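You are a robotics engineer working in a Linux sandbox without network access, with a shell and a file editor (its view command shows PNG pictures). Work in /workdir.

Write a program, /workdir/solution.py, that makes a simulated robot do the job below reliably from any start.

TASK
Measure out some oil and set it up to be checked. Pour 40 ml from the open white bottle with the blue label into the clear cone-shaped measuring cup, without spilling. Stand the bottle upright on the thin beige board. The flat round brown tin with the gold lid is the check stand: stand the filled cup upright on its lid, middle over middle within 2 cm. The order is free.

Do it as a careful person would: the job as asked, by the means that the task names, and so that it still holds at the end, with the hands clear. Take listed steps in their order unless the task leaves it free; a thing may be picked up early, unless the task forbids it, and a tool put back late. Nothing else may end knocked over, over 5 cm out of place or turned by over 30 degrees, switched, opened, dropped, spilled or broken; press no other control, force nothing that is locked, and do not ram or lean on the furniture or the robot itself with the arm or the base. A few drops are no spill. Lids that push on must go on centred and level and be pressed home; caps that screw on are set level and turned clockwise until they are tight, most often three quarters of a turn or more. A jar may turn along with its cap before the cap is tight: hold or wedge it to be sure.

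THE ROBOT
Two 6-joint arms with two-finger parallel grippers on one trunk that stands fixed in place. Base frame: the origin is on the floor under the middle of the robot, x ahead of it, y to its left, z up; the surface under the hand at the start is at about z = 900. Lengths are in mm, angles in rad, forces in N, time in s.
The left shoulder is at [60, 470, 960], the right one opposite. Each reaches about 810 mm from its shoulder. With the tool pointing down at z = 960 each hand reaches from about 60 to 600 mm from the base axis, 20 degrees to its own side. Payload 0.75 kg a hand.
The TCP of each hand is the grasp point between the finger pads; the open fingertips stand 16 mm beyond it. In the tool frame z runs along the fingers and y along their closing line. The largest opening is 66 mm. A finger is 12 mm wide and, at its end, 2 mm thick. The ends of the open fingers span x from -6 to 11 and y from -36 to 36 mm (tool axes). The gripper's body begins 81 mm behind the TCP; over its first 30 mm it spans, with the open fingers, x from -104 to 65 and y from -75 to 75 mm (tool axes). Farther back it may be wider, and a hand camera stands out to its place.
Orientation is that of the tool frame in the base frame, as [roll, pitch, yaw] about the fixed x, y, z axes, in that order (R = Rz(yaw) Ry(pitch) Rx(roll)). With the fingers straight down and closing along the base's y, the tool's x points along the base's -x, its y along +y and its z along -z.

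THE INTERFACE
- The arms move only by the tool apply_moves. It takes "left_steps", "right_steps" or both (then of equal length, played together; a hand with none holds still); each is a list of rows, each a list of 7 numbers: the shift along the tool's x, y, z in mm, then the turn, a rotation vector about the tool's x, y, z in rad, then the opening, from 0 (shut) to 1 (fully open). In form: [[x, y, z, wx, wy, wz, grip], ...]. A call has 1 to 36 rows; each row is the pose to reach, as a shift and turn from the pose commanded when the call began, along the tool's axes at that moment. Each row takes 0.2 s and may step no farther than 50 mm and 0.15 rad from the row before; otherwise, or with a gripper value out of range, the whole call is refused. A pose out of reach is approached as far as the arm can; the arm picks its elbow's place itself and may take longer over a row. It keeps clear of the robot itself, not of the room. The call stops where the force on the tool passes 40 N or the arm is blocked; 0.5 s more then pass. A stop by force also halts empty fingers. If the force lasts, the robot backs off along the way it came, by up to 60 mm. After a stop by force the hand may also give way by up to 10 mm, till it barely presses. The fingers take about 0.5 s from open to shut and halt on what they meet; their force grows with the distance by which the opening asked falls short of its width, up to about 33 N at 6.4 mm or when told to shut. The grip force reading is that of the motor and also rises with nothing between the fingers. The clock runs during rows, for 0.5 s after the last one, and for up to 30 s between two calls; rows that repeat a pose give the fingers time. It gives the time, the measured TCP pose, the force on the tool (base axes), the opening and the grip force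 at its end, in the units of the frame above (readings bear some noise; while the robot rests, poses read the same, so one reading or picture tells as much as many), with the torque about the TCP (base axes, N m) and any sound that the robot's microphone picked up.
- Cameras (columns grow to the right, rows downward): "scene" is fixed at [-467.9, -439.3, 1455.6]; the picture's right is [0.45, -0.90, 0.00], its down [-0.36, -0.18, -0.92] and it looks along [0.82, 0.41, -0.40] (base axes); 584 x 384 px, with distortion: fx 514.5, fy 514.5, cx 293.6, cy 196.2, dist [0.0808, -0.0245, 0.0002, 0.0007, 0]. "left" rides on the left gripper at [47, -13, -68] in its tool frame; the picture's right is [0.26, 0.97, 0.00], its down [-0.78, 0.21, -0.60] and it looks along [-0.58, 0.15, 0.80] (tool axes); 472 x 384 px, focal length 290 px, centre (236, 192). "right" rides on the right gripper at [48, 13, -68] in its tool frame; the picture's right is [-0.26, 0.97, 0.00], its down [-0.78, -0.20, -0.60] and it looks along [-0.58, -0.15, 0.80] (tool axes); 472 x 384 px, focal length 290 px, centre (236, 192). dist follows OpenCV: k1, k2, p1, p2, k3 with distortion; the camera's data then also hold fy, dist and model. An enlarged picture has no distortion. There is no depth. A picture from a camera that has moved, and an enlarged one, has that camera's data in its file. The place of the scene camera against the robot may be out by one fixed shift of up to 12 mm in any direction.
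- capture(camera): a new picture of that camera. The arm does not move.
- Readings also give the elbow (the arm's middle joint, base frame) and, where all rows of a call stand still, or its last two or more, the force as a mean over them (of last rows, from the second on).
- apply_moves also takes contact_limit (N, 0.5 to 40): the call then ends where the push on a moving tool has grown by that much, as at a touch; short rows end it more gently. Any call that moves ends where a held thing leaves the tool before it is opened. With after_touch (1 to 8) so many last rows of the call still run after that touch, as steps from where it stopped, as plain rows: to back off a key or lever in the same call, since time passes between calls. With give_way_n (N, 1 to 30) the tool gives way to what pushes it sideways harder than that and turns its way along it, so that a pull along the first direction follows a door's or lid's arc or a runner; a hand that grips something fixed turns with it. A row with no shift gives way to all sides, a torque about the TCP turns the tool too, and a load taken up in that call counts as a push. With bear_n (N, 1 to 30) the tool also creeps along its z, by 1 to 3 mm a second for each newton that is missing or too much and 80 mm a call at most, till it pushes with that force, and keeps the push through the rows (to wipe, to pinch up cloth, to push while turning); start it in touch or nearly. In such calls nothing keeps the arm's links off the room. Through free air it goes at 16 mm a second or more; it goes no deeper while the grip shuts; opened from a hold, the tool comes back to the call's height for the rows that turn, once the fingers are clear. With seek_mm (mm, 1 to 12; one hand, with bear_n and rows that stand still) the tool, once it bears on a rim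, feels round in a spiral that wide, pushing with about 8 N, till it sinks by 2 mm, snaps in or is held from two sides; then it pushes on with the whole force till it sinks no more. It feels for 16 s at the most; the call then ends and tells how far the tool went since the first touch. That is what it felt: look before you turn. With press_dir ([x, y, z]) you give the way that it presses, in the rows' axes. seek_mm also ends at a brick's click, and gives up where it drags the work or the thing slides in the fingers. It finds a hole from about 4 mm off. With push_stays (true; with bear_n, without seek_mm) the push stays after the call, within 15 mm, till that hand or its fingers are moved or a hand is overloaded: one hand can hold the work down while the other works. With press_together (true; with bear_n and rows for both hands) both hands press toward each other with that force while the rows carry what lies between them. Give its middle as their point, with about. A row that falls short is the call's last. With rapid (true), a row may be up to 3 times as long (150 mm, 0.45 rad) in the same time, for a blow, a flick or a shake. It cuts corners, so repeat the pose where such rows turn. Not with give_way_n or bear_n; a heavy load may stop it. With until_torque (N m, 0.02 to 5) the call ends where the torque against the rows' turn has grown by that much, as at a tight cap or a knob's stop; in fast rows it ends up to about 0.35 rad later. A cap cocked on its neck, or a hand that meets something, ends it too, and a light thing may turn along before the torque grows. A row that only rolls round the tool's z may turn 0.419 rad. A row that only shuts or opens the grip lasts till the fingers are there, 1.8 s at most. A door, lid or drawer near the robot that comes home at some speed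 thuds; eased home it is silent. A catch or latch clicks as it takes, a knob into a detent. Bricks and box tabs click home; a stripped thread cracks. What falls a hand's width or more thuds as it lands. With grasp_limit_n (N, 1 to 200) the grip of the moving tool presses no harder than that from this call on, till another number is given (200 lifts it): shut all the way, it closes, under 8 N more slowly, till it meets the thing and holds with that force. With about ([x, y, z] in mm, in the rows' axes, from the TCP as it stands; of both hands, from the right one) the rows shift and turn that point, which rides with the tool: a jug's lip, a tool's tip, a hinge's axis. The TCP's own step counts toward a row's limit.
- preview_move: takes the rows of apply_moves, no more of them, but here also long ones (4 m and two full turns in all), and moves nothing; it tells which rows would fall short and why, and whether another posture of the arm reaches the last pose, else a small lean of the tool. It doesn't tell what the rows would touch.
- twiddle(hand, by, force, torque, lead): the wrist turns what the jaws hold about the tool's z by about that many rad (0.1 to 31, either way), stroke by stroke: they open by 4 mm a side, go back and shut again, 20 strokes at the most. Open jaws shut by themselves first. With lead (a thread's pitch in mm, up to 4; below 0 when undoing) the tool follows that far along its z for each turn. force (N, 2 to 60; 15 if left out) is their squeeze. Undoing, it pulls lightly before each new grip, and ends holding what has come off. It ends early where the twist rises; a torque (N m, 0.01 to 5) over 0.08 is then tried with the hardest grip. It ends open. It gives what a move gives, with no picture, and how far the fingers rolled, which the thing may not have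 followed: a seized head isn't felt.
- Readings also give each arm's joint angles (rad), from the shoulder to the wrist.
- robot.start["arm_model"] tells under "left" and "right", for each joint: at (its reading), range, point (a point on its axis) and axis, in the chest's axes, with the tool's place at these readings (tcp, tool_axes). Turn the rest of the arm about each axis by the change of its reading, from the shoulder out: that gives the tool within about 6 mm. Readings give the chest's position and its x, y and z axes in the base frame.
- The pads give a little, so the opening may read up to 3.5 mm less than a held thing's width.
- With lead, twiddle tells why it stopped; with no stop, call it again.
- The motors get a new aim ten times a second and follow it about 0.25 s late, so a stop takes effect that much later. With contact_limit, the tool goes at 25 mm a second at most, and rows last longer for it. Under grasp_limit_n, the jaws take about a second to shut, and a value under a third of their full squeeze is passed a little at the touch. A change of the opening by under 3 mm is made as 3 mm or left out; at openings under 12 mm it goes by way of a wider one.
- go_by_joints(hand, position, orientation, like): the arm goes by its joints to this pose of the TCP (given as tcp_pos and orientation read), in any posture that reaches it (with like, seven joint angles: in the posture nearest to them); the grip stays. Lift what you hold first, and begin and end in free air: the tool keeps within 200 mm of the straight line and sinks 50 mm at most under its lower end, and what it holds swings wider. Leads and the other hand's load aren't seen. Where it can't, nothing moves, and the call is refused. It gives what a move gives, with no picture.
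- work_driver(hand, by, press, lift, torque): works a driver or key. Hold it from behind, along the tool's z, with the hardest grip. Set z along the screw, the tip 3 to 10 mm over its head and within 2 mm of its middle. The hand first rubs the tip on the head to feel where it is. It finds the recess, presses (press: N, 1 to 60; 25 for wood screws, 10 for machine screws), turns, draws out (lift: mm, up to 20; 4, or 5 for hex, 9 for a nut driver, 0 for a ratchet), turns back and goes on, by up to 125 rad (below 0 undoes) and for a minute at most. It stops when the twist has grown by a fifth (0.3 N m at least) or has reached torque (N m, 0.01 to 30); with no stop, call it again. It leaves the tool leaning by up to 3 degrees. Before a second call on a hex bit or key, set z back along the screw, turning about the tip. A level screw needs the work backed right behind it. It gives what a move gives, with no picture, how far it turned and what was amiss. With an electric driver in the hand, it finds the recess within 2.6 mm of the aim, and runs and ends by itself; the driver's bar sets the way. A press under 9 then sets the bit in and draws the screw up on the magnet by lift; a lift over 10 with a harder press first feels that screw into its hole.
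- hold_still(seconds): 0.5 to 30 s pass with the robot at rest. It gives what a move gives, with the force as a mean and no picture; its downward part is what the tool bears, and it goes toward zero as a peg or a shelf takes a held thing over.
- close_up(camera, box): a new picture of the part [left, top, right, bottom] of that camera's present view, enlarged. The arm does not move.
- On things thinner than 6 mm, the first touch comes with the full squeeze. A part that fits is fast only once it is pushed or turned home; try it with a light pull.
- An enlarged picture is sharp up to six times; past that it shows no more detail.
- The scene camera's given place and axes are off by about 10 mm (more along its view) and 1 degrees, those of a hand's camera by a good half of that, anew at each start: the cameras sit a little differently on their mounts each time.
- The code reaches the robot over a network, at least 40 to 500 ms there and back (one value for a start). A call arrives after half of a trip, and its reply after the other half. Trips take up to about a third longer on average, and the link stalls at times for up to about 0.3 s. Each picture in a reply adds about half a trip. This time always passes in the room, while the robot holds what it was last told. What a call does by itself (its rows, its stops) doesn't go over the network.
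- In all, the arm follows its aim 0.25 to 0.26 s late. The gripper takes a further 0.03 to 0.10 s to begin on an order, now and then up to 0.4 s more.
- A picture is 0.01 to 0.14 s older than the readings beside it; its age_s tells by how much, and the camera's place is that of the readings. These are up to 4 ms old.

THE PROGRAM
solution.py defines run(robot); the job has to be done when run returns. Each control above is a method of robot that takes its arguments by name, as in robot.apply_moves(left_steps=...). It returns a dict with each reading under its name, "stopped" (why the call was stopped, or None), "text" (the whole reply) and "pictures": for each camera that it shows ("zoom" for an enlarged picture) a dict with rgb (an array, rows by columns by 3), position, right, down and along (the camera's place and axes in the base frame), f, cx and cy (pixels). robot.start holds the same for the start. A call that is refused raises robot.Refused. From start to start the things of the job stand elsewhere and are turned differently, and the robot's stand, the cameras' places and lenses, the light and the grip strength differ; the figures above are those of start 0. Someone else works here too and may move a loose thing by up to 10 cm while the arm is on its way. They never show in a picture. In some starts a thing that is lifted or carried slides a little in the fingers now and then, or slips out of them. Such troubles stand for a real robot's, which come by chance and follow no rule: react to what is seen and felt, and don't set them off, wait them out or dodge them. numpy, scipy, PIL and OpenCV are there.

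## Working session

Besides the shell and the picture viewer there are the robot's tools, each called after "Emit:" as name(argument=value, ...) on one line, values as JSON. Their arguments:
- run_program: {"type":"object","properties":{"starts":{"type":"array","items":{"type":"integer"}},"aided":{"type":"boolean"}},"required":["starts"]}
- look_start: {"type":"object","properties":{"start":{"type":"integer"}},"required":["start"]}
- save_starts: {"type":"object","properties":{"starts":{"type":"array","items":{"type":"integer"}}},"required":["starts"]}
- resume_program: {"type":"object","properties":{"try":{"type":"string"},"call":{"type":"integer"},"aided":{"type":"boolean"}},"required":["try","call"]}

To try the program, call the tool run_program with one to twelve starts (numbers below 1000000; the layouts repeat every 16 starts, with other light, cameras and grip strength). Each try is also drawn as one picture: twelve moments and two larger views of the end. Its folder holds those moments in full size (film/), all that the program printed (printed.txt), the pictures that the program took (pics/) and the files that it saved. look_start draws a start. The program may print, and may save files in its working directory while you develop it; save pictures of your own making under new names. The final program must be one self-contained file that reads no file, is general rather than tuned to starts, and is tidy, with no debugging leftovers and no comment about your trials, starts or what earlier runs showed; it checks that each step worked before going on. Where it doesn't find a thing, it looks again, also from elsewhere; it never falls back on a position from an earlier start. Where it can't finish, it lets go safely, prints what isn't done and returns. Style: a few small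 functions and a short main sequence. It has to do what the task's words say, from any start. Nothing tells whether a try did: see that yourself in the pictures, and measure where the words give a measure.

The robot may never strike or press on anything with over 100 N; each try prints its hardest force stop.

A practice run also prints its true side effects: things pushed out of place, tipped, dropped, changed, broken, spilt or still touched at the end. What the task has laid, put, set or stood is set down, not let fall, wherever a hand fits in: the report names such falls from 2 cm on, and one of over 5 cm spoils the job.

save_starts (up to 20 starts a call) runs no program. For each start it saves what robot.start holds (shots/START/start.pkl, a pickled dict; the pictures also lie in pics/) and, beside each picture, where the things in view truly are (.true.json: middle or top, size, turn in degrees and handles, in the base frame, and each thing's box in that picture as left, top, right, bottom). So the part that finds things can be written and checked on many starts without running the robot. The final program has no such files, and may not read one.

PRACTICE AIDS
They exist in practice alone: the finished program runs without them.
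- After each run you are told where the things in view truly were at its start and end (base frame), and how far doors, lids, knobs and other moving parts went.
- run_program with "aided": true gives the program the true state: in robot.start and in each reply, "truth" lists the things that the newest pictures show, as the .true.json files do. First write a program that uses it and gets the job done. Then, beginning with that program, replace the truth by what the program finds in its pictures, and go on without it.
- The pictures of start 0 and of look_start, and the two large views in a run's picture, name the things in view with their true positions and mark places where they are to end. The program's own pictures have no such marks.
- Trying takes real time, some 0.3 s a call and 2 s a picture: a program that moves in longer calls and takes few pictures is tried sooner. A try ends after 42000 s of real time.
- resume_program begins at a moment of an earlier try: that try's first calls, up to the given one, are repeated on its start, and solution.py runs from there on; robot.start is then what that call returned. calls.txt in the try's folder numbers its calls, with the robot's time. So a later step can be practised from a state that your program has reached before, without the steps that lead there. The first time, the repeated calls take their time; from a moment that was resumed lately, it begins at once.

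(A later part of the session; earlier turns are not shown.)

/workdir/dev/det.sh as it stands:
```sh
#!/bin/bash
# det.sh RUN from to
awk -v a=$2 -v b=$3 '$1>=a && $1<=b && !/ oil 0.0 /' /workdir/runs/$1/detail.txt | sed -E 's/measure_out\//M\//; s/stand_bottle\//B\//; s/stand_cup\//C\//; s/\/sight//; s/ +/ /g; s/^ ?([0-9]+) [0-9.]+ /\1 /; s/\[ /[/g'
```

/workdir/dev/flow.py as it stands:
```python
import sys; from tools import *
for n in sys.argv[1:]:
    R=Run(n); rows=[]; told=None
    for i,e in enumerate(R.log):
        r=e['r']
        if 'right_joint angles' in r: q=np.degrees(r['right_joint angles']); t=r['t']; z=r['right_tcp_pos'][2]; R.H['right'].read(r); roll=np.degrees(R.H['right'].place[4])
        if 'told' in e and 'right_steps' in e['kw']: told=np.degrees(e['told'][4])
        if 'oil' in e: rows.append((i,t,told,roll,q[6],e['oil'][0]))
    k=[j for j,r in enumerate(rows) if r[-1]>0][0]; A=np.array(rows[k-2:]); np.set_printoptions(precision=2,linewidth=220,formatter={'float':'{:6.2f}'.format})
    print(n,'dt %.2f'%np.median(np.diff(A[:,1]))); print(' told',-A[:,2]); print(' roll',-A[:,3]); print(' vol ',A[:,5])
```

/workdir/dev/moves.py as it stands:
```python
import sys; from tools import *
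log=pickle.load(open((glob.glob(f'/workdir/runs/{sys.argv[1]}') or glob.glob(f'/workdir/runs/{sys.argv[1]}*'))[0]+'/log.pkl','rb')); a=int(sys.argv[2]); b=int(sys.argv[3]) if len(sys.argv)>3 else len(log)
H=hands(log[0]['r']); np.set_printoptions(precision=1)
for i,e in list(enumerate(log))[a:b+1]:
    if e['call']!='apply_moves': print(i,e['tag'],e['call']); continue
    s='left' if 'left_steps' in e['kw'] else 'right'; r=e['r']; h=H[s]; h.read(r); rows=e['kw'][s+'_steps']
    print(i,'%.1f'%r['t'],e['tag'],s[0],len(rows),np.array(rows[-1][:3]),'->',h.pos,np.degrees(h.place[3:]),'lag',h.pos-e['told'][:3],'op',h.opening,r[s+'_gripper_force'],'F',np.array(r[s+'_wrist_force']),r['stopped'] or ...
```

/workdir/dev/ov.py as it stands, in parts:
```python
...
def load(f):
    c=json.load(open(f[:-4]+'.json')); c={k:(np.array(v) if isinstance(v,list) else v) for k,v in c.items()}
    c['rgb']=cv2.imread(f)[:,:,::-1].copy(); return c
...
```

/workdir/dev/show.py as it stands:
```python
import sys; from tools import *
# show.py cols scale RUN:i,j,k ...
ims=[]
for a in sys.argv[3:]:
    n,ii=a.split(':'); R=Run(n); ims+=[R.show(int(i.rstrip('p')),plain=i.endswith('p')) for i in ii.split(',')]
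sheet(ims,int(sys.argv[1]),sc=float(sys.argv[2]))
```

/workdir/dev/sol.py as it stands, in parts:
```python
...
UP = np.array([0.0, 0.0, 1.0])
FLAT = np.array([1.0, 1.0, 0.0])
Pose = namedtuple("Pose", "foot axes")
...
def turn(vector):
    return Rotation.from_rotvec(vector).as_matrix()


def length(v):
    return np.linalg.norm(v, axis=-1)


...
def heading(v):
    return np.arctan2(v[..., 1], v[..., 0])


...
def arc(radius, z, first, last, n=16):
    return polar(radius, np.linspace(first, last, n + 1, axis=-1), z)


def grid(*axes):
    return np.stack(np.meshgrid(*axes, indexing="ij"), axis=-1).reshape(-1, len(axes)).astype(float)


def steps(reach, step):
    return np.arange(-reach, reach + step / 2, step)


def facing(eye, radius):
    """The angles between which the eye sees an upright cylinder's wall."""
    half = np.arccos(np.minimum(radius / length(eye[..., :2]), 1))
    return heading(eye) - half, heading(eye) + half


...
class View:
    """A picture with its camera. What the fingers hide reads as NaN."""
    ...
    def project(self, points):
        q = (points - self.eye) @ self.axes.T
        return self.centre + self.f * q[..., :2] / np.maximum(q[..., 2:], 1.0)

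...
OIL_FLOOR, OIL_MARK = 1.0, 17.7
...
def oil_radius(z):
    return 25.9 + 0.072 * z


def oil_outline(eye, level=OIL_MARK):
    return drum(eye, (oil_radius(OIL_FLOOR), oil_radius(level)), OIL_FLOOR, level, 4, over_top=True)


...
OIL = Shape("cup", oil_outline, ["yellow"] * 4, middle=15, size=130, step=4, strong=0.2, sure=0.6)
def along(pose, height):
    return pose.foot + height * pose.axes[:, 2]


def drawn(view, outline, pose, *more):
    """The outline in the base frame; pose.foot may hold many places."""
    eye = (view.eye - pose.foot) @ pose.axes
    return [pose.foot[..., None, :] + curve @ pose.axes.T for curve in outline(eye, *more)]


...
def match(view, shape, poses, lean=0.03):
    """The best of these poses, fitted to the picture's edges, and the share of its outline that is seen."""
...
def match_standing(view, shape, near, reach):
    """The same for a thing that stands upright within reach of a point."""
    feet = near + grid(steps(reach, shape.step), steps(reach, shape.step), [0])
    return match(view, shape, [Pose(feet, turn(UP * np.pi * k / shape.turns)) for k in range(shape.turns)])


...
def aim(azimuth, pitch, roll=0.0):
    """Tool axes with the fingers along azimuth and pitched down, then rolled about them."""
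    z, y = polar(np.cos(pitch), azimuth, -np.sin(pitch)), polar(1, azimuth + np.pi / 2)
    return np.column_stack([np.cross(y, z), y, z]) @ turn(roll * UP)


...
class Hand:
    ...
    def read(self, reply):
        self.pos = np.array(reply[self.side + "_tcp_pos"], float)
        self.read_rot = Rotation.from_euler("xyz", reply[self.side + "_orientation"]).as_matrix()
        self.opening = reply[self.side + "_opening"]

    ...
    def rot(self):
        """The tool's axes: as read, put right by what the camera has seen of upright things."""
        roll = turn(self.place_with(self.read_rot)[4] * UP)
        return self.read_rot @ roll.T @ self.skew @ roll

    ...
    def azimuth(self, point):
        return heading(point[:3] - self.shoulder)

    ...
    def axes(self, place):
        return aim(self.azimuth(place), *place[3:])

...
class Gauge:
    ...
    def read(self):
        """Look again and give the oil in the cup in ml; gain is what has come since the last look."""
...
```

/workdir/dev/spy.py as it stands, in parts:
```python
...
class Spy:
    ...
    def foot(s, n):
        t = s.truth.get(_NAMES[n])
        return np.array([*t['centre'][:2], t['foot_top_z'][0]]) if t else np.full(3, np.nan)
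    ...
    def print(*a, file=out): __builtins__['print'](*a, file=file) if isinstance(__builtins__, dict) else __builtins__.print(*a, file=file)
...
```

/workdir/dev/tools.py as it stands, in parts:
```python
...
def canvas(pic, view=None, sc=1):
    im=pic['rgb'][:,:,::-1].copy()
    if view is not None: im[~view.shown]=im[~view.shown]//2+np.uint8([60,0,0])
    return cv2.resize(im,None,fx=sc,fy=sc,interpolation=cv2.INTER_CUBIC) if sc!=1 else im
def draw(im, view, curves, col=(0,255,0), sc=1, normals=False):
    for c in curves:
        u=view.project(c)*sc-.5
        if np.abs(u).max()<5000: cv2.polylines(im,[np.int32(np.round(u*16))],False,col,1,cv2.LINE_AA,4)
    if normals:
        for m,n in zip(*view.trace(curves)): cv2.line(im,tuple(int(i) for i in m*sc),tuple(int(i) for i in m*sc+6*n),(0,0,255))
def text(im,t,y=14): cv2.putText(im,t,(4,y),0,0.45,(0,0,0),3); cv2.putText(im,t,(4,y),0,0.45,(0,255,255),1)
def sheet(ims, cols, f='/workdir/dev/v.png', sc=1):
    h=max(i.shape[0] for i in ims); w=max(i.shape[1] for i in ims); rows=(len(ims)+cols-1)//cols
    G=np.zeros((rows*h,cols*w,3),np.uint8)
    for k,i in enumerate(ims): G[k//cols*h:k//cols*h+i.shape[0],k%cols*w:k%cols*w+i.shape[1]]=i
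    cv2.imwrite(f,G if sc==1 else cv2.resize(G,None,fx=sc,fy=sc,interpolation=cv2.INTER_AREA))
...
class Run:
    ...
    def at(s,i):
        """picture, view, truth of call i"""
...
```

View /workdir/runs/021_start0/film.png

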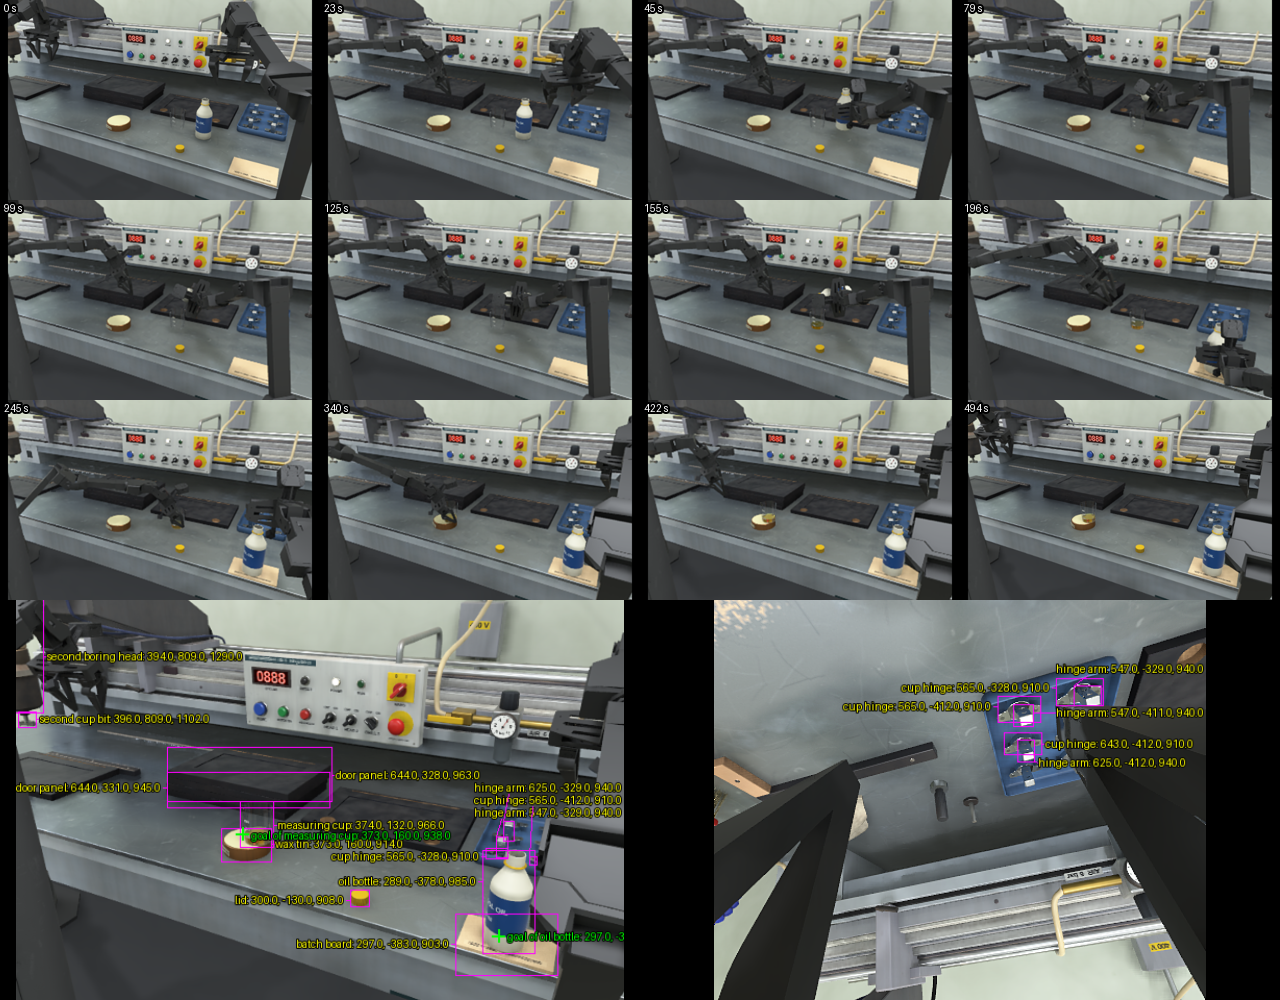

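```bash
cd /workdir/dev; python - <<'E'
from tools import *
R=Run('021_start0')
for i in 225,230,233,237,252,257:
    pic,v,T=R.at(i); c=T['measuring cup']; print(i,c['centre'],c.get('tilt'),c['foot_top_z'])
E
python moves.py 021_start0 222 231; python show.py 3 0.8 021_start0:225,230,233,237,252,257
```

```text
225 [458.0, -52.0, 938.0] 0 [900.0, 975.0]
230 [455.0, -47.0, 957.0] 22 [905.0, 1010.0]
233 [332.0, 186.0, 1000.0] 26 [946.0, 1055.0]
237 [332.0, 186.0, 1000.0] 26 [946.0, 1054.0]
252 [346.0, 162.0, 974.0] 25 [920.0, 1027.0]
257 [360.0, 144.0, 966.0] 0 [928.0, 1003.0]
222 239.3 stand_cup/take/go l 2 [-8.4 -0.6 12. ] -> [444.6 -22.7 939.5] [55.4 -0.7] lag [-1.9  2.5 -5.6] op 66.0 0.1 F [-14.5  15.9  -2.1]  
223 stand_cup/take/sight close_up
224 241.1 stand_cup/take/go l 2 [-11.1  -0.8  12.9] -> [455.6 -36.1 935.1] [56.  -0.6] lag [-0.6  2.5 -5.8] op 66.0 0.1 F [-13.7  19.   -3.3]  
225 stand_cup/take/sight close_up
226 243.6 stand_cup/take/go l 5 [-12.2  -1.5  23.2] -> [469.8 -55.  923.1] [55.7 -0.3] lag [ 0.3  2.8 -5.8] op 66.0 0.0 F [-17.2  22.2  -1.9]  
227 245.2 stand_cup/take/squeeze l 1 [0. 0. 0.] -> [470.5 -56.1 923.6] [55.3 -0.4] lag [ 1.   1.7 -5.3] op 55.2 15.8 F [ 0.4 -2.   3.4]  
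228 246.9 stand_cup/take/go l 4 [-23.1  -0.3 -32.6] -> [469.7 -55.1 946.7] [56.6 -0.5] lag [  0.2   2.7 -22.2] op 56.4 0.8 F [-8.8 12.  -6.8]  
229 248.2 stand_cup/take/go l 2 [-10.8  -0.1 -13. ] -> [470.8 -56.6 957.3] [56.1 -0.2] lag [  0.5   2.2 -28.5] op 55.5 15.5 F [ 5.1 -5.2 -2.4]  
230 stand_cup/take/check_hold capture
231 253.0 stand_cup/stand/carry/go l 17 [ 178.1    0.6 -179.9] -> [ 318.1  136.8 1013.7] [54.3 -0.5] lag [  2.2  -1.5 -10.1] op 55.5 15.0 F [  9.5 -10.4   0.7]  
```

View /workdir/dev/v.png

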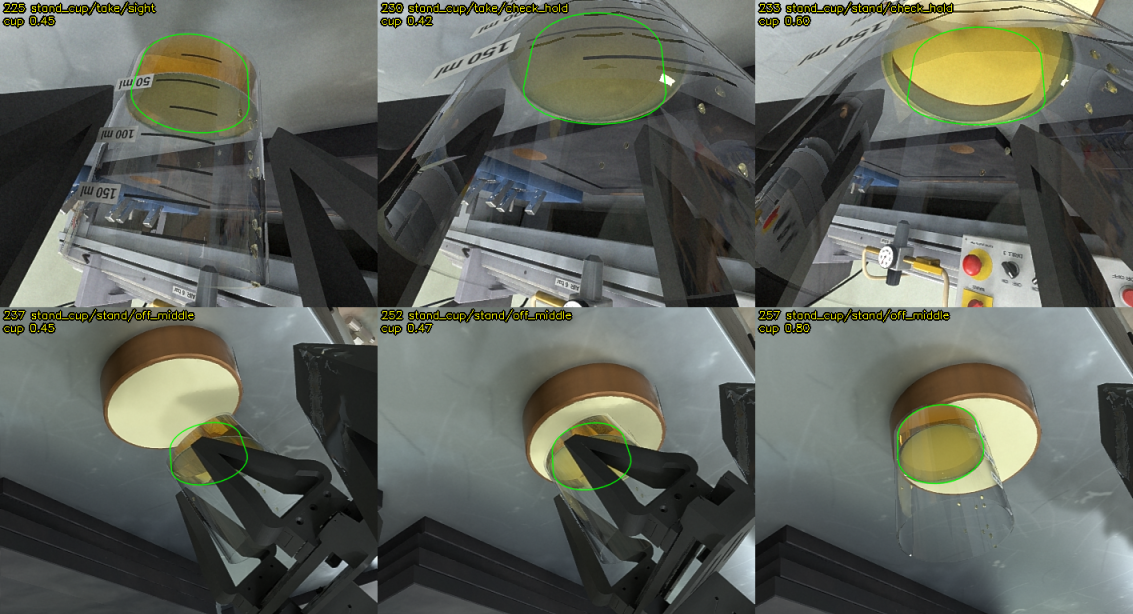

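```bash
cd /workdir/dev; ./det.sh 021_start5 220 250; python moves.py 021_start5 229 243; for n in 0 4 5 6; do python flow.py 021_start$n; done; cat takes.py
```

```text
220 C/take/find cup 0.75 [515.9 -34. 896.7] err [-0.1 4. -3.3] tilt 0.7
222 C/take cup 0.57 [529.8 -48.5 890.5] err [13.8 -10.5 -9.5] tilt 4.2
224 C/take cup 0.57 [527.6 -40.6 894.4] err [11.6 -2.6 -5.6] tilt 3.9
226 C/take cup 0.60 [518.5 -35.1 899.6] err [2.5 2.9 -0.4] tilt 2.1
229 C/take cup 0.57 [518.8 -34.9 899.3] err [2.8 3.1 -0.7] tilt 2.6
231 C/take cup 0.53 [518.7 -34.9 899.3] err [2.7 3.1 -0.7] tilt 3.1
235 C/take/check_hold cup 0.25 [519.9 -34.8 940.1] err [1.9 3.2 1.1] tilt 4.8
235 Trouble: the cup has slipped.
229 stand_cup/take/sight close_up
230 185.9 stand_cup/take/go l 2 [-8.8 -0.3 12.2] -> [509.2 -25.4 937.4] [54.5 -0.5] lag [ 1.4  3.4 -4.5] op 65.9 0.0 F [-18.   20.2  -3.3]  
231 stand_cup/take/sight close_up
232 187.3 stand_cup/take/go l 3 [-10.9   0.4  12.2] -> [519.7 -37.3 934.1] [54.5 -0.7] lag [ 0.8  3.  -4.4] op 65.9 0.1 F [-21.1  22.4  -3.9]  
233 189.1 stand_cup/take/squeeze l 1 [0. 0. 0.] -> [520.2 -37.8 934.3] [54.3 -0.6] lag [ 1.3  2.5 -4.2] op 58.4 12.8 F [-14.8  16.6  -0.3]  
234 190.4 stand_cup/take/go l 4 [-23.7  -0.4 -32.2] -> [521.1 -37.8 973. ] [54.6 -0.7] lag [ 2.2  2.5 -5.5] op 58.4 13.5 F [-21.9  23.2  -6.9]  
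235 stand_cup/take/check_hold capture
236 191.5 let_go/release/squeeze r 1 [0. 0. 0.] -> [ 356.8 -365.  1148.1] [14.7  0.1] lag [ 1.3 -1.5 -3.8] op 65.9 0.0 F [ 4.5  0.7 -0.9]  
237 193.7 let_go/release/go r 8 [  0.4   0.4 -77.3] -> [ 287.  -389.6 1169. ] [14.2  0.1] lag [ 2.2 -1.1 -1.6] op 65.9 0.0 F [8.6 3.  3.1]  
238 194.5 let_go/release/go r 1 [0. 0. 0.] -> [ 286.4 -389.8 1168.5] [14.3  0.1] lag [ 1.6 -1.3 -2.1] op 65.9 0.0 F [8.3 1.4 2.5]  
239 196.9 let_go/go r 9 [ -9.5 -83.6  -7.8] -> [ 306.2 -468.6 1180.3] [72.3 -0.4] lag [-2.3  0.2 -1.8] op 65.9 0.1 F [ -6.2   1.9 -12.1]  
240 197.8 let_go/carry/go l 1 [ 0.4 -0.  -2. ] -> [520.  -37.9 964. ] [55.2 -0.5] lag [  2.1   1.3 -15.9] op 58.4 12.7 F [ 13.6 -15.1   5. ]  
241 198.6 let_go/carry/go l 1 [-6.2  0.1 -8.2] -> [519.8 -37.6 963.2] [55.3 -0.5] lag [  1.7   1.5 -27. ] op 58.4 12.7 F [ 7.5 -8.6 -2.1]  
242 199.4 let_go/carry/go l 1 [-7.1  0.  -8.6] -> [520.5 -38.3 968.5] [54.8 -0.6] lag [  2.    1.  -32.8] op 58.4 13.2 F [-3.6  3.7 -8.4]  
243 200.2 let_go/lower l 1 [2.5 0.1 3.1] -> [520.6 -38.7 966.5] [54.7 -0.5] lag [  2.1   0.6 -30.8] op 58.4 13.0 F [ 23.7 -26.8   3.7]  
021_start0 dt 1.80
 told [ 84.85  85.85  86.85  86.26  86.46  86.87  87.37  87.60  87.76  88.24  88.55  82.55]
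 roll [ 84.97  85.85  86.76  86.47  86.47  86.47  87.35  87.44  87.55  88.08  88.71  82.80]
 vol  [  0.00   0.00   8.39  11.79  13.93  15.46  18.71  22.45  24.10  26.86  30.73  39.38]
021_start4 dt 1.20
 told [ 84.49  85.49  86.49  85.49  86.23  86.98  87.17  87.38  87.73  88.14  88.15  88.57  82.57]
 roll [ 83.98  85.07  86.34  85.41  86.04  86.72  86.71  87.06  87.40  87.79  87.84  88.28  82.46]
 vol  [  0.00   0.00  11.24  11.34  11.23  14.70  18.10  20.59  22.74  27.32  29.41  32.96  40.99]
021_start5 dt 1.20
 told [ 90.57  91.57  92.57  92.31  92.26  92.63  92.98  93.64  93.88  93.92  94.09  88.09  88.09]
 roll [ 90.31  90.98  92.50  92.13  92.13  92.13  92.47  93.41  93.65  93.65  93.97  88.36  88.09]
 vol  [  0.00   0.00   6.32  11.35  13.73  16.20  16.78  19.96  24.38  28.02  32.48  38.35  39.26]
021_start6 dt 1.40
 told [ 86.61  87.61  88.61  88.22  88.42  88.52  89.27  89.76  89.67  89.76  90.45  84.45  84.45]
 roll [ 86.84  87.83  88.97  88.61  88.61  88.61  89.51  89.66  89.66  89.66  90.93  85.18  84.88]
 vol  [  0.00   0.00   7.14  10.60  14.66  14.55  16.17  21.44  25.56  25.94  29.34  37.46  39.11]
import sys; from tools import *
np.set_printoptions(precision=1)
for n in sys.argv[1:]:
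    R=Run(n); out=''
    for i,e in enumerate(R.log):
        if e.get('fits') and (e['tag'].endswith('take/sight') or e['tag'].endswith('take/check_hold')):
            name,pose,share=e['fits'][0]; pic,v,T=R.at(i); h=R.hand; A=aim(h.azimuth(h.pos),0)[:,[2,1,0]]*[1,1,-1]
            p=Pose(*pose); g=along(p,80 if name=='bottle' else 32)
            print(n,i,name,'%.2f'%share,'r %.0f'%h.radius(h.pos),'rel',(g-h.pos)@A,'err',(p.foot-foot(T,name))@A,'skew',np.degrees(Rotation.from_matrix(h.skew).as_rotvec()),'t%.1f'%np.degrees(tilt(p)))
```

```bash
cd /workdir/dev; cat > holds.py <<'E'
import sys; from tools import *
np.set_printoptions(precision=0)
# truth of held things at each check_hold
for n in sys.argv[1:]:
    R=Run(n); out=[]
    for i,e in enumerate(R.log):
        if e['call'] in('capture','close_up') and ('check_hold' in e['tag']) and e.get('fits'):
            pic,v,T=R.at(i); name,pose,s=e['fits'][0]; t=T[NAMES[name]]; h=R.hand; p=Pose(*pose)
            A=aim(h.azimuth(h.pos),0)[:,[2,1,0]]*[1,1,-1]
            out.append(f"{i} {name} s{s:.2f} tilt {t['tilt']} seen {np.degrees(np.arccos(p.axes[2,2])):.0f} op {h.opening} tcp-foot seen {(h.pos-p.foot)@A} true z {h.pos[2]-t['centre'][2]+(37.5 if name=='cup' else 79):.0f}")
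    print(n); print('\n'.join('  '+o for o in out))
E
python holds.py 019_start1 020_start13 020_start2 020_start3 020_start7 021_start0 021_start4 021_start5 021_start6 | grep -v bottle
```

```text
019_start1
  217 cup s0.33 tilt 0 seen 12 op 58.9 tcp-foot seen [ 3.  0. 32.] true z 30
  220 cup s0.42 tilt 1 seen 11 op 58.9 tcp-foot seen [ 1. -1. 35.] true z 30
020_start13
  236 cup s0.57 tilt 0 seen 3 op 58.8 tcp-foot seen [ 4. -0. 35.] true z 36
  240 cup s0.55 tilt 0 seen 3 op 58.8 tcp-foot seen [ 3. -2. 37.] true z 36
020_start2
  260 cup s0.38 tilt 3 seen 4 op 57.2 tcp-foot seen [ 9.  1. 30.] true z 27
  264 cup s0.50 tilt 4 seen 12 op 57.2 tcp-foot seen [ 9.  1. 27.] true z 28
020_start3
  217 cup s0.50 tilt 0 seen 1 op 59.0 tcp-foot seen [ 3. -0. 34.] true z 32
  221 cup s0.60 tilt 1 seen 9 op 59.0 tcp-foot seen [ 2. -1. 34.] true z 32
020_start7
  235 cup s0.55 tilt 1 seen 4 op 58.0 tcp-foot seen [ 4. -2. 35.] true z 27
  238 cup s0.57 tilt 0 seen 9 op 58.0 tcp-foot seen [ 2. -2. 34.] true z 29
021_start0
  230 cup s0.42 tilt 22 seen 7 op 55.5 tcp-foot seen [-0. -4. 42.] true z 37
  233 cup s0.60 tilt 26 seen 11 op 54.6 tcp-foot seen [-3. -6. 41.] true z 35
021_start4
  248 cup s0.40 tilt 1 seen 5 op 58.4 tcp-foot seen [ 4. -2. 34.] true z 33
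  252 cup s0.35 tilt 1 seen 5 op 58.4 tcp-foot seen [ 9.  1. 31.] true z 34
021_start5
  235 cup s0.25 tilt 0 seen 5 op 58.4 tcp-foot seen [ 4. -1. 33.] true z 34
  275 cup s0.32 tilt 0 seen 2 op 59.0 tcp-foot seen [ 2. -2. 35.] true z 36
  278 cup s0.75 tilt 0 seen 4 op 59.0 tcp-foot seen [ 5.  0. 34.] true z 35
021_start6
  228 cup s0.53 tilt 0 seen 2 op 58.1 tcp-foot seen [ 4. -1. 35.] true z 31
  232 cup s0.65 tilt 1 seen 7 op 58.1 tcp-foot seen [ 2. -2. 34.] true z 30
```

```bash
cd /workdir/dev; python show.py 4 0.75 021_start5:222,229,231,235 021_start4:240,242,244,248 020_start2:252,254,256,260; grep -n "take/sight\|check_hold" ../runs/021_start4/detail.txt | tail -8 | cut -c1-120;  grep -n "take/sight\|check_hold" ../runs/020_start2/detail.txt | tail -8 | cut -c1-120
```

```text
186:189  159.6 stand_bottle/stand/check_hold bottle 0.92 [ 351.1 -304.5  937.6] err [ 2.1 -4.5 10.6] tilt 1.8
204:233  197.0 stand_cup/take/sight cup 0.72 [441.7 -48.7 895.6] err [ 2.7 -7.7 -4.4] tilt 2.2
205:235  198.6 stand_cup/take/sight cup 0.70 [438.4 -44.5 897.9] err [-0.6 -3.5 -2.1] tilt 1.5
206:237  199.8 stand_cup/take/sight cup 0.60 [439.2 -43.5 897.5] err [ 0.2 -2.5 -2.5] tilt 2.2
207:240  201.9 stand_cup/take/sight cup 0.57 [438.  -41.6 898.8] err [-1.  -0.6 -1.2] tilt 2.6
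208:242  203.1 stand_cup/take/sight cup 0.50 [438.8 -41.8 898.6] err [-0.2 -0.8 -1.4] tilt 3.1
209:248  209.2 stand_cup/take/check_hold cup 0.40 [440.9 -42.9 944.3] err [-0.1  0.1 -0.7] tilt 4.7
210:252  214.9 stand_cup/stand/check_hold cup 0.35 [402.2 132.4 961.1] err [-4.8  1.4  3.1] tilt 4.6
237:168  135.1 stand_bottle/stand/check_hold bottle 0.68 [ 399.6 -365.9  930.4] err [ 3.6 15.1 -3.6] tilt 0.5
260:244  202.7 stand_cup/take/sight cup 0.75 [289.1   9.2 893.6] err [ -6.9 -10.8  -6.4] tilt 1.5
261:247  205.0 stand_cup/take/sight cup 0.68 [291.4  12.9 894.6] err [-4.6 -7.1 -5.4] tilt 1.9
262:250  207.1 stand_cup/take/sight cup 0.60 [292.1  13.8 893.7] err [-3.9 -6.2 -6.3] tilt 0.2
263:252  208.4 stand_cup/take/sight cup 0.60 [293.   15.1 894.4] err [-3.  -4.9 -5.6] tilt 1.3
264:254  209.7 stand_cup/take/sight cup 0.55 [294.2  15.4 893.1] err [-1.8 -4.6 -6.9] tilt 0.4
265:260  216.1 stand_cup/take/check_hold cup 0.38 [292.8  17.  940.9] err [-2.2 -1.  -0.1] tilt 3.6
266:264  223.4 stand_cup/stand/check_hold cup 0.50 [418.1 283.  955.1] err [-1.9 -3.   4.1] tilt 11.6Traceback (most recent call last):
  File "/workdir/dev/show.py", line 5, in <module>
    n,ii=a.split(':'); R=Run(n); ims+=[R.show(int(i.rstrip('p')),plain=i.endswith('p')) for i in ii.split(',')]
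                                       ~~~~~~^^^^^^^^^^^^^^^^^^^^^^^^^^^^^^^^^^^^^^^^^^
  File "/workdir/dev/tools.py", line 62, in show
    pic,v,T=s.at(i); im=canvas(pic,None,sc); e=s.log[i]
            ~~~~^^^
  File "/workdir/dev/tools.py", line 58, in at
    e=s.log[i]; pic=list(e['r']['pictures'].values())[0]; s.hand=s.H[e['kw']['camera']]
                    ~~~~~~~~~~~~~~~~~~~~~~~~~~~~~~~~~^^^
IndexError: list index out of range
```

```bash
cd /workdir/dev; python show.py 3 0.9 021_start5:222,231,235 021_start4:237,242,248 020_start2:247,254,260
```

```text
(no output)
```

View /workdir/dev/v.png

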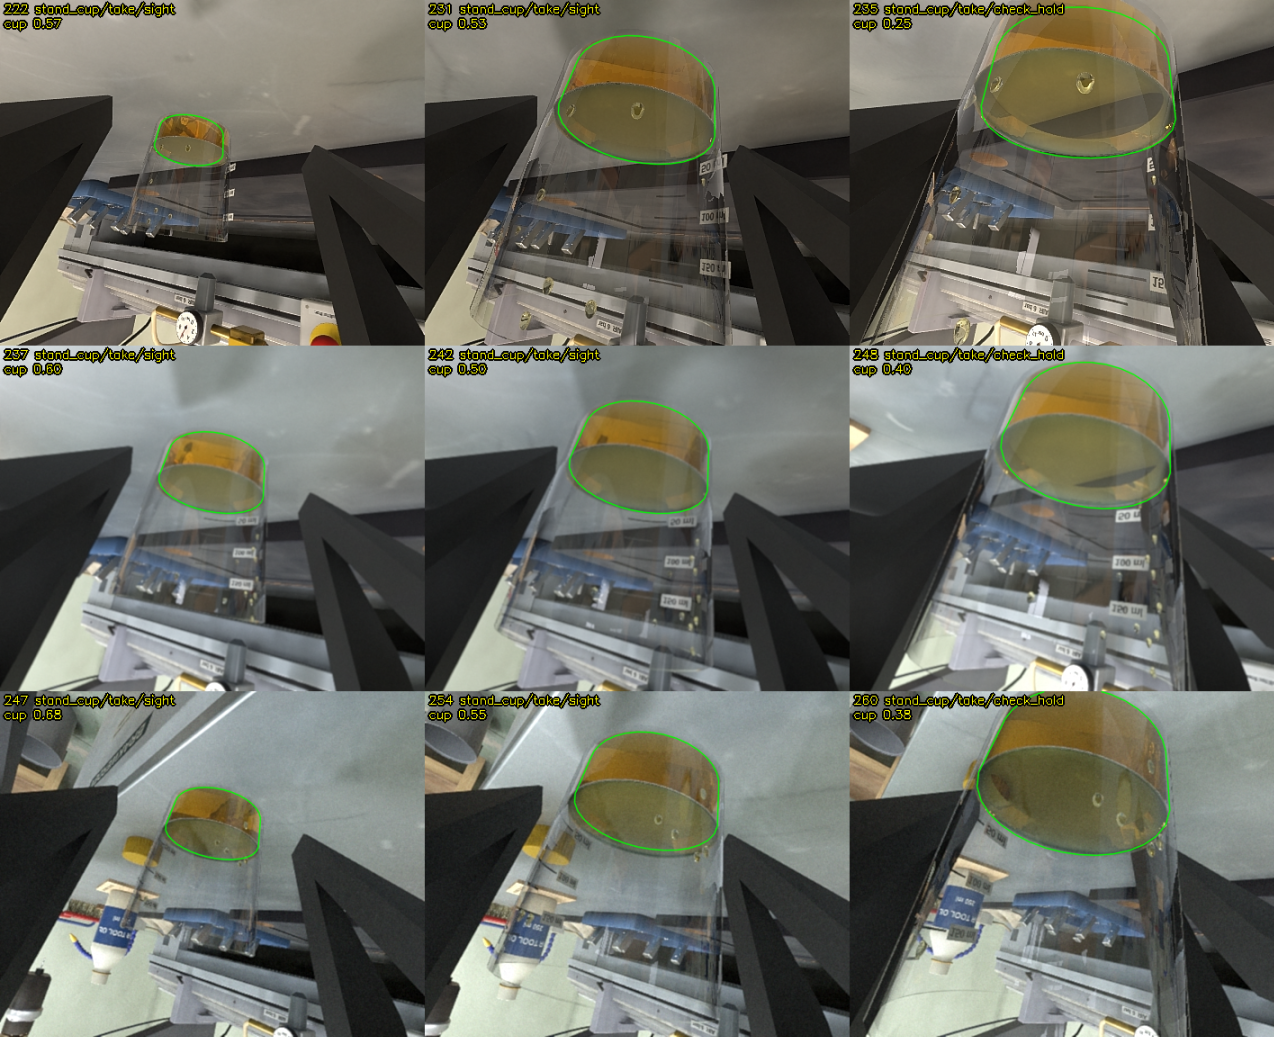

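```bash
cd /workdir/dev; cat > oilset.py <<'E'
import sys; from tools import *
# collect OIL pictures: (run,i,tag,pic,eye,axes,hidden,balance,true foot,tilt, logged fit)
out=[]
for n in sys.argv[1:]:
    R=Run(n); prev=None
    for i,e in enumerate(R.log):
        if e['tag'].startswith('stand_cup') and e.get('fits') and e['fits'][0][0]=='cup':
            pic,v,T=R.at(i); t=T['measuring cup']; h=R.hand
            hidden=[h.pos+p@h.rot.T for p in h.fingers if h.grip==1]
            out.append(dict(run=n,i=i,tag=e['tag'],pic=pic,eye=v.eye,axes=v.axes,hidden=hidden,bal=h.balance,true=np.array(t['centre'])-37.5*UP,tilt=t['tilt'],fit=e['fits'][0],tcp=h.pos.copy(),rot=h.rot.copy()))
pickle.dump(out,open('oilset.pkl','wb')); print(len(out))
E
python oilset.py 019_start1 020_start13 020_start2 020_start3 020_start7 021_start0 021_start4 021_start5 021_start6
cat > oilvar.py <<'E'
import sys; from tools import *
from multiprocessing import Pool
S=pickle.load(open('oilset.pkl','rb'))
def view(d):
    v=View(d['pic'],d['eye'],d['axes'],d['hidden'],d['bal']); v.red=v.warm-v.yellow; return v
def band(eye,n=28):
    first,last=facing(eye,26)
    return [*oil_outline(eye), arc(oil_radius(OIL_MARK),OIL_MARK,last-.3,first+.3,n)]
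V={'old':OIL._replace(outline=oil_outline,channels=['yellow']*4,strong=.2),
   'lev':OIL._replace(outline=lambda e:band(e,16),channels=['yellow']*4+['red'],strong=.12),
   'warm':OIL._replace(outline=lambda e:band(e,16),channels=['warm','warm','yellow','warm','red'],strong=.12),
   'red':OIL._replace(outline=lambda e:band(e,16),channels=['red','red','yellow','red','red'],strong=.1)}
def kind(d):
    k=d['tag'].split('/'); on=d['true'][2]>920
    if 'check_hold' in k: return 'hold'+('T' if d['tilt']>10 else '')
    if 'off_middle' in k: return 'watch'+('T' if d['tilt']>10 else '')
    return ('find' if 'find' in k else 'take')+('-tin' if on else '')
def fit(d,sh,seed=0):
    v=view(d); k=kind(d); r=np.random.default_rng(d['i']+seed); f=Pose(*d['fit'][1]).foot
    if k.startswith('hold'):
        near=f+r.uniform(-3,3,3); return v,match(v,sh,[Pose(near+grid(steps(4,2),steps(4,2),steps(20,2)),np.eye(3))],lean=.08)
    near=d['true']+r.uniform(-6,6,3)
    return v,match_standing(v,sh,near,20 if k.startswith('take') else 48)
def one(d):
    return {n:(lambda p,s:(p.foot-d['true'],s))(*fit(d,sh)[1]) for n,sh in V.items()}
if __name__=='__main__':
    S=[d for d in S if (lambda v:(lambda u:(u>0).all() and (u<[472,384]).all())(v.project(d['true']+15*UP)))(view(d))]
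    with Pool(2) as P: O=P.map(one,S)
    for k in sorted({kind(d) for d in S}):
        for n in V:
            o=[r[n] for d,r in zip(S,O) if kind(d)==k]; e=length(np.array([x[0] for x in o])); s=np.array([x[1] for x in o])
            print(f'{k:9s} {n:5s} n{len(o):3d} err med {np.median(e):4.1f} p90 {np.percentile(e,90):4.1f} max {e.max():4.1f} share min {s.min():.2f} p10 {np.percentile(s,10):.2f} med {np.median(s):.2f} max {s.max():.2f}')
E
python oilvar.py
```

```text
171
find      old   n 17 err med  8.5 p90 24.5 max 27.8 share min 0.62 p10 0.68 med 0.82 max 1.00
find      lev   n 17 err med 10.2 p90 26.6 max 28.4 share min 0.80 p10 0.82 med 0.93 max 0.96
find      warm  n 17 err med  9.7 p90 23.7 max 27.8 share min 0.82 p10 0.85 med 0.93 max 0.96
find      red   n 17 err med  8.9 p90 18.7 max 26.4 share min 0.75 p10 0.78 med 0.88 max 0.91
find-tin  old   n 35 err med 11.3 p90 25.6 max 33.2 share min 0.45 p10 0.53 med 0.62 max 0.97
find-tin  lev   n 35 err med 11.9 p90 21.9 max 26.8 share min 0.48 p10 0.66 med 0.75 max 0.90
find-tin  warm  n 35 err med 10.2 p90 19.5 max 24.5 share min 0.57 p10 0.70 med 0.79 max 0.93
find-tin  red   n 35 err med  9.5 p90 20.4 max 24.9 share min 0.38 p10 0.56 med 0.66 max 0.83
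hold      old   n 17 err med  4.5 p90  8.7 max 11.9 share min 0.23 p10 0.31 med 0.50 max 0.62
hold      lev   n 17 err med  6.1 p90  8.1 max  9.5 share min 0.54 p10 0.65 med 0.75 max 0.93
hold      warm  n 17 err med  5.8 p90  8.5 max  9.6 share min 0.65 p10 0.73 med 0.86 max 0.98
hold      red   n 17 err med  6.5 p90  8.0 max  9.3 share min 0.54 p10 0.64 med 0.75 max 0.93
holdT     old   n  2 err med 25.7 p90 27.1 max 27.4 share min 0.42 p10 0.44 med 0.51 max 0.60
holdT     lev   n  2 err med 22.0 p90 22.7 max 22.8 share min 0.30 p10 0.32 med 0.38 max 0.46
holdT     warm  n  2 err med 20.5 p90 21.0 max 21.2 share min 0.30 p10 0.32 med 0.39 max 0.48
holdT     red   n  2 err med 18.2 p90 20.5 max 21.0 share min 0.30 p10 0.30 med 0.32 max 0.34
take      old   n 48 err med  8.4 p90 12.4 max 18.5 share min 0.15 p10 0.53 med 0.65 max 0.93
take      lev   n 48 err med  7.6 p90 11.1 max 15.2 share min 0.34 p10 0.80 med 0.89 max 0.98
take      warm  n 48 err med  7.6 p90 10.6 max 14.3 share min 0.30 p10 0.83 med 0.89 max 0.98
take      red   n 48 err med  7.6 p90 10.1 max 11.1 share min 0.77 p10 0.80 med 0.89 max 0.96
take-tin  old   n  7 err med 12.9 p90 19.0 max 22.2 share min 0.38 p10 0.43 med 0.50 max 0.70
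take-tin  lev   n  7 err med 10.9 p90 19.7 max 22.4 share min 0.73 p10 0.74 med 0.80 max 0.89
take-tin  warm  n  7 err med 10.4 p90 15.5 max 16.8 share min 0.73 p10 0.76 med 0.80 max 0.95
take-tin  red   n  7 err med  9.9 p90 10.3 max 10.3 share min 0.68 p10 0.68 med 0.80 max 0.86
watch     old   n 29 err med  8.0 p90 13.0 max 24.1 share min 0.40 p10 0.45 med 0.60 max 0.95
watch     lev   n 29 err med  8.9 p90 12.9 max 24.1 share min 0.57 p10 0.62 med 0.73 max 0.93
watch     warm  n 29 err med  9.6 p90 13.6 max 24.1 share min 0.62 p10 0.68 med 0.75 max 0.95
watch     red   n 29 err med 10.0 p90 18.5 max 23.9 share min 0.54 p10 0.59 med 0.70 max 0.89
watchT    old   n  2 err med 24.5 p90 28.6 max 29.7 share min 0.50 p10 0.50 med 0.51 max 0.53
watchT    lev   n  2 err med 24.2 p90 27.4 max 28.3 share min 0.46 p10 0.47 med 0.49 max 0.52
watchT    warm  n  2 err med 25.0 p90 28.3 max 29.1 share min 0.54 p10 0.54 med 0.54 max 0.55
watchT    red   n  2 err med 25.4 p90 29.5 max 30.5 share min 0.41 p10 0.42 med 0.44 max 0.46
```

```bash
cd /workdir/dev; cat > oilworst.py <<'E'
from oilvar import *
name=sys.argv[1]; kinds=sys.argv[2].split(','); n=int(sys.argv[3]); sh=V[name]
S=[d for d in S if kind(d) in kinds and (lambda v:(lambda u:(u>0).all() and (u<[472,384]).all())(v.project(d['true']+15*UP)))(view(d))]
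R=[(fit(d,sh),d) for d in S]; R.sort(key=lambda r:r[0][1][1]); ims=[]
for (v,(p,s)),d in R[:n]:
    im=canvas(d['pic']); draw(im,v,drawn(v,sh.outline,p)); text(im,f"{d['run']}:{d['i']} {kind(d)} {s:.2f} {np.round(p.foot-d['true'])}"); ims.append(im)
sheet(ims,4,sc=.68)
E
python oilworst.py warm take,hold,find-tin,take-tin,watch 12
```

```text
(no output)
```

View /workdir/dev/v.png

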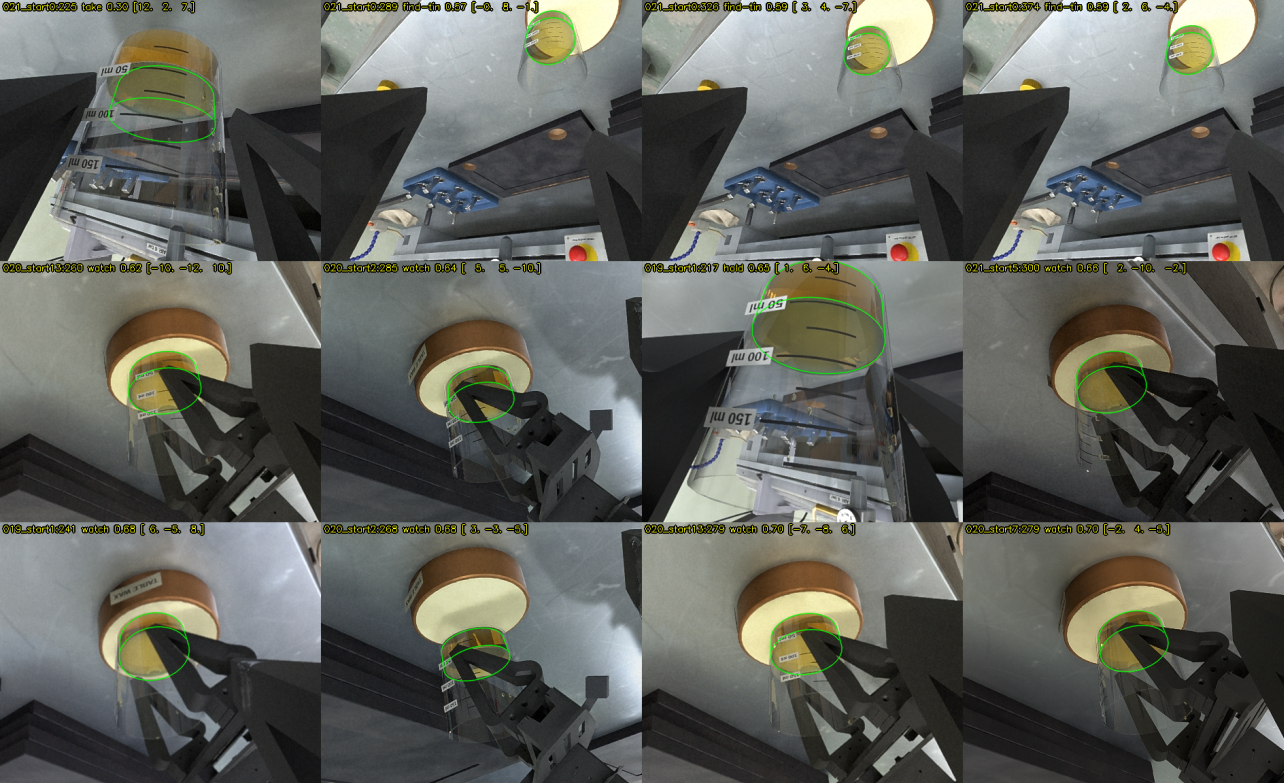

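```bash
cd /workdir/dev; python - <<'E'
s=open('oilvar.py').read()
a,b=s.index("V={"),s.index("def kind")
s=s[:a]+'''V={'warm':OIL._replace(outline=lambda e:band(e,16),channels=['warm','warm','yellow','warm','red'],strong=.12),
   'w.2':OIL._replace(outline=lambda e:band(e,20),channels=['warm','warm','yellow','warm','red'],strong=.2),
   'mix':OIL._replace(outline=lambda e:band(e,16),channels=['red','warm','yellow','warm','red'],strong=.12),
   'red':OIL._replace(outline=lambda e:band(e,16),channels=['red','red','yellow','red','red'],strong=.1),
   'r.13':OIL._replace(outline=lambda e:band(e,16),channels=['red','red','yellow','red','red'],strong=.13)}
'''+s[b:]
s=s.replace("def one(d):\n    return {n:(lambda p,s:(p.foot-d['true'],s))(*fit(d,sh)[1])","def one(d):\n    return {n:(lambda p,s:(p.foot-d['true'],s))(*fit(d,sh,d['seed'])[1])")
s=s.replace("    with Pool(2)","    S=[dict(d,seed=1000*k) for d in S for k in range(3)]\n    with Pool(2)")
open('oilvar.py','w').write(s)
E
python oilvar.py
```

```text
find      warm  n 51 err med  9.8 p90 25.9 max 27.8 share min 0.82 p10 0.84 med 0.93 max 0.96
find      w.2   n 51 err med  9.5 p90 25.7 max 27.3 share min 0.68 p10 0.73 med 0.82 max 0.95
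find      mix   n 51 err med  9.4 p90 23.0 max 27.5 share min 0.80 p10 0.82 med 0.93 max 0.96
find      red   n 51 err med  9.0 p90 19.7 max 26.4 share min 0.75 p10 0.79 med 0.88 max 0.91
find      r.13  n 51 err med  9.2 p90 19.8 max 26.3 share min 0.71 p10 0.75 med 0.82 max 0.89
find-tin  warm  n105 err med 10.7 p90 20.1 max 24.5 share min 0.50 p10 0.71 med 0.79 max 0.93
find-tin  w.2   n105 err med 10.5 p90 19.7 max 24.1 share min 0.30 p10 0.53 med 0.65 max 0.82
find-tin  mix   n105 err med 12.2 p90 22.9 max 27.6 share min 0.34 p10 0.55 med 0.70 max 0.91
find-tin  red   n105 err med  9.6 p90 21.1 max 24.9 share min 0.38 p10 0.54 med 0.64 max 0.85
find-tin  r.13  n105 err med  9.5 p90 21.1 max 23.7 share min 0.27 p10 0.39 med 0.55 max 0.79
hold      warm  n 51 err med  5.8 p90  8.5 max 12.5 share min 0.65 p10 0.71 med 0.86 max 0.98
hold      w.2   n 51 err med  6.5 p90  9.4 max 17.2 share min 0.43 p10 0.57 med 0.65 max 0.82
hold      mix   n 51 err med  6.1 p90  8.5 max 12.5 share min 0.55 p10 0.56 med 0.73 max 0.92
hold      red   n 51 err med  6.4 p90  8.3 max  9.3 share min 0.54 p10 0.64 med 0.75 max 0.95
hold      r.13  n 51 err med  6.4 p90  8.9 max 12.6 share min 0.43 p10 0.48 med 0.64 max 0.88
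holdT     warm  n  6 err med 24.8 p90 27.3 max 27.4 share min 0.30 p10 0.31 med 0.44 max 0.50
holdT     w.2   n  6 err med 24.9 p90 27.6 max 27.7 share min 0.27 p10 0.27 med 0.33 max 0.43
holdT     mix   n  6 err med 18.5 p90 21.4 max 23.5 share min 0.27 p10 0.28 med 0.31 max 0.32
holdT     red   n  6 err med 21.3 p90 22.5 max 22.8 share min 0.26 p10 0.26 med 0.29 max 0.34
holdT     r.13  n  6 err med 17.5 p90 20.7 max 20.7 share min 0.25 p10 0.26 med 0.28 max 0.33
take      warm  n144 err med  7.6 p90 10.6 max 14.3 share min 0.30 p10 0.82 med 0.91 max 0.98
take      w.2   n144 err med  7.7 p90 10.7 max 11.1 share min 0.62 p10 0.67 med 0.73 max 0.92
take      mix   n144 err med  7.6 p90 10.3 max 10.9 share min 0.73 p10 0.80 med 0.89 max 0.98
take      red   n144 err med  7.6 p90 10.2 max 11.2 share min 0.77 p10 0.80 med 0.89 max 0.96
take      r.13  n144 err med  7.7 p90 10.2 max 11.8 share min 0.62 p10 0.68 med 0.82 max 0.95
take-tin  warm  n 21 err med  9.8 p90 15.3 max 16.8 share min 0.50 p10 0.79 med 0.82 max 0.95
take-tin  w.2   n 21 err med 10.5 p90 16.0 max 23.9 share min 0.53 p10 0.53 med 0.65 max 0.78
take-tin  mix   n 21 err med  9.8 p90 10.5 max 10.6 share min 0.68 p10 0.68 med 0.79 max 0.86
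take-tin  red   n 21 err med  9.9 p90 10.3 max 10.4 share min 0.68 p10 0.68 med 0.80 max 0.86
take-tin  r.13  n 21 err med  9.6 p90 10.2 max 10.2 share min 0.55 p10 0.57 med 0.64 max 0.79
watch     warm  n 87 err med  9.6 p90 12.9 max 24.1 share min 0.62 p10 0.66 med 0.75 max 0.95
watch     w.2   n 87 err med  9.3 p90 12.5 max 24.0 share min 0.43 p10 0.53 med 0.65 max 0.83
watch     mix   n 87 err med  9.9 p90 15.5 max 24.1 share min 0.48 p10 0.59 med 0.71 max 0.91
watch     red   n 87 err med 10.1 p90 18.7 max 23.9 share min 0.54 p10 0.57 med 0.70 max 0.89
watch     r.13  n 87 err med 10.2 p90 19.8 max 23.9 share min 0.39 p10 0.52 med 0.64 max 0.84
watchT    warm  n  6 err med 24.4 p90 29.3 max 29.4 share min 0.52 p10 0.53 med 0.54 max 0.55
watchT    w.2   n  6 err med 22.8 p90 35.2 max 39.4 share min 0.45 p10 0.46 med 0.48 max 0.53
watchT    mix   n  6 err med 22.4 p90 26.7 max 26.9 share min 0.45 p10 0.46 med 0.47 max 0.52
watchT    red   n  6 err med 23.7 p90 32.1 max 33.6 share min 0.39 p10 0.39 med 0.42 max 0.46
watchT    r.13  n  6 err med 24.4 p90 30.9 max 31.2 share min 0.39 p10 0.42 med 0.46 max 0.50
```

```bash
cd /workdir/dev; cat > missvar.py <<'E'
from oilvar import *
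V['old']=OIL._replace(outline=oil_outline,channels=['yellow']*4,strong=.2)
logs={}; E={n:[] for n in V}
for d in S:
    if kind(d)!='watch': continue
    L=logs.setdefault(d['run'],pickle.load(open(f"/workdir/runs/{d['run']}/log.pkl",'rb')))
    tin=Pose(*L[d['i']-1]['fits'][0][1]); T={}
    for e in L[:d['i']+1]: T.update({t['name']:t for t in e['r'].get('truth',[])})
    true=(foot(T,'tin')-d['true'])*FLAT; gap=d['true'][2]-928
    if gap>5: continue
    # undo the levelling that followed the tin's fit
    skew0,skew1=L[d['i']-1]['skew'],L[d['i']]['skew']
    if np.abs(skew0-skew1).max()>1e-9:
        r=turn(np.cross(tin.axes[:,2],UP)); tin=Pose(d['tcp']+r@(tin.foot-d['tcp']),r@tin.axes)
    middle=along(tin,28); v=view(d); A=turn(heading(middle-v.eye)*UP)
    for n,sh in V.items():
        near=middle-true+np.random.default_rng(d['i']).uniform(-15,15,3)*FLAT
        p,s=match_standing(v,sh,near,48); ray=p.foot-v.eye
        E[n].append((((middle-v.eye-ray*(near-v.eye)[2]/ray[2])*FLAT-true)@A)[:2])
for n,e in E.items():
    e=np.array(e); print(n,len(e),'mean',e.mean(0),'sd',e.std(0),'max',length(e).max().round(1))
E
python missvar.py
```

```text
warm 21 mean [-1.97  0.33] sd [1.89 1.14] max 6.4
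w.2 21 mean [-1.89  0.47] sd [1.83 1.07] max 6.3
mix 21 mean [-2.09  0.25] sd [2.22 1.21] max 7.5
red 21 mean [-1.68  0.36] sd [1.87 1.07] max 6.3
r.13 21 mean [-1.74  0.39] sd [1.94 1.04] max 6.3
old 21 mean [-2.2   0.21] sd [2.29 1.32] max 8.2
```

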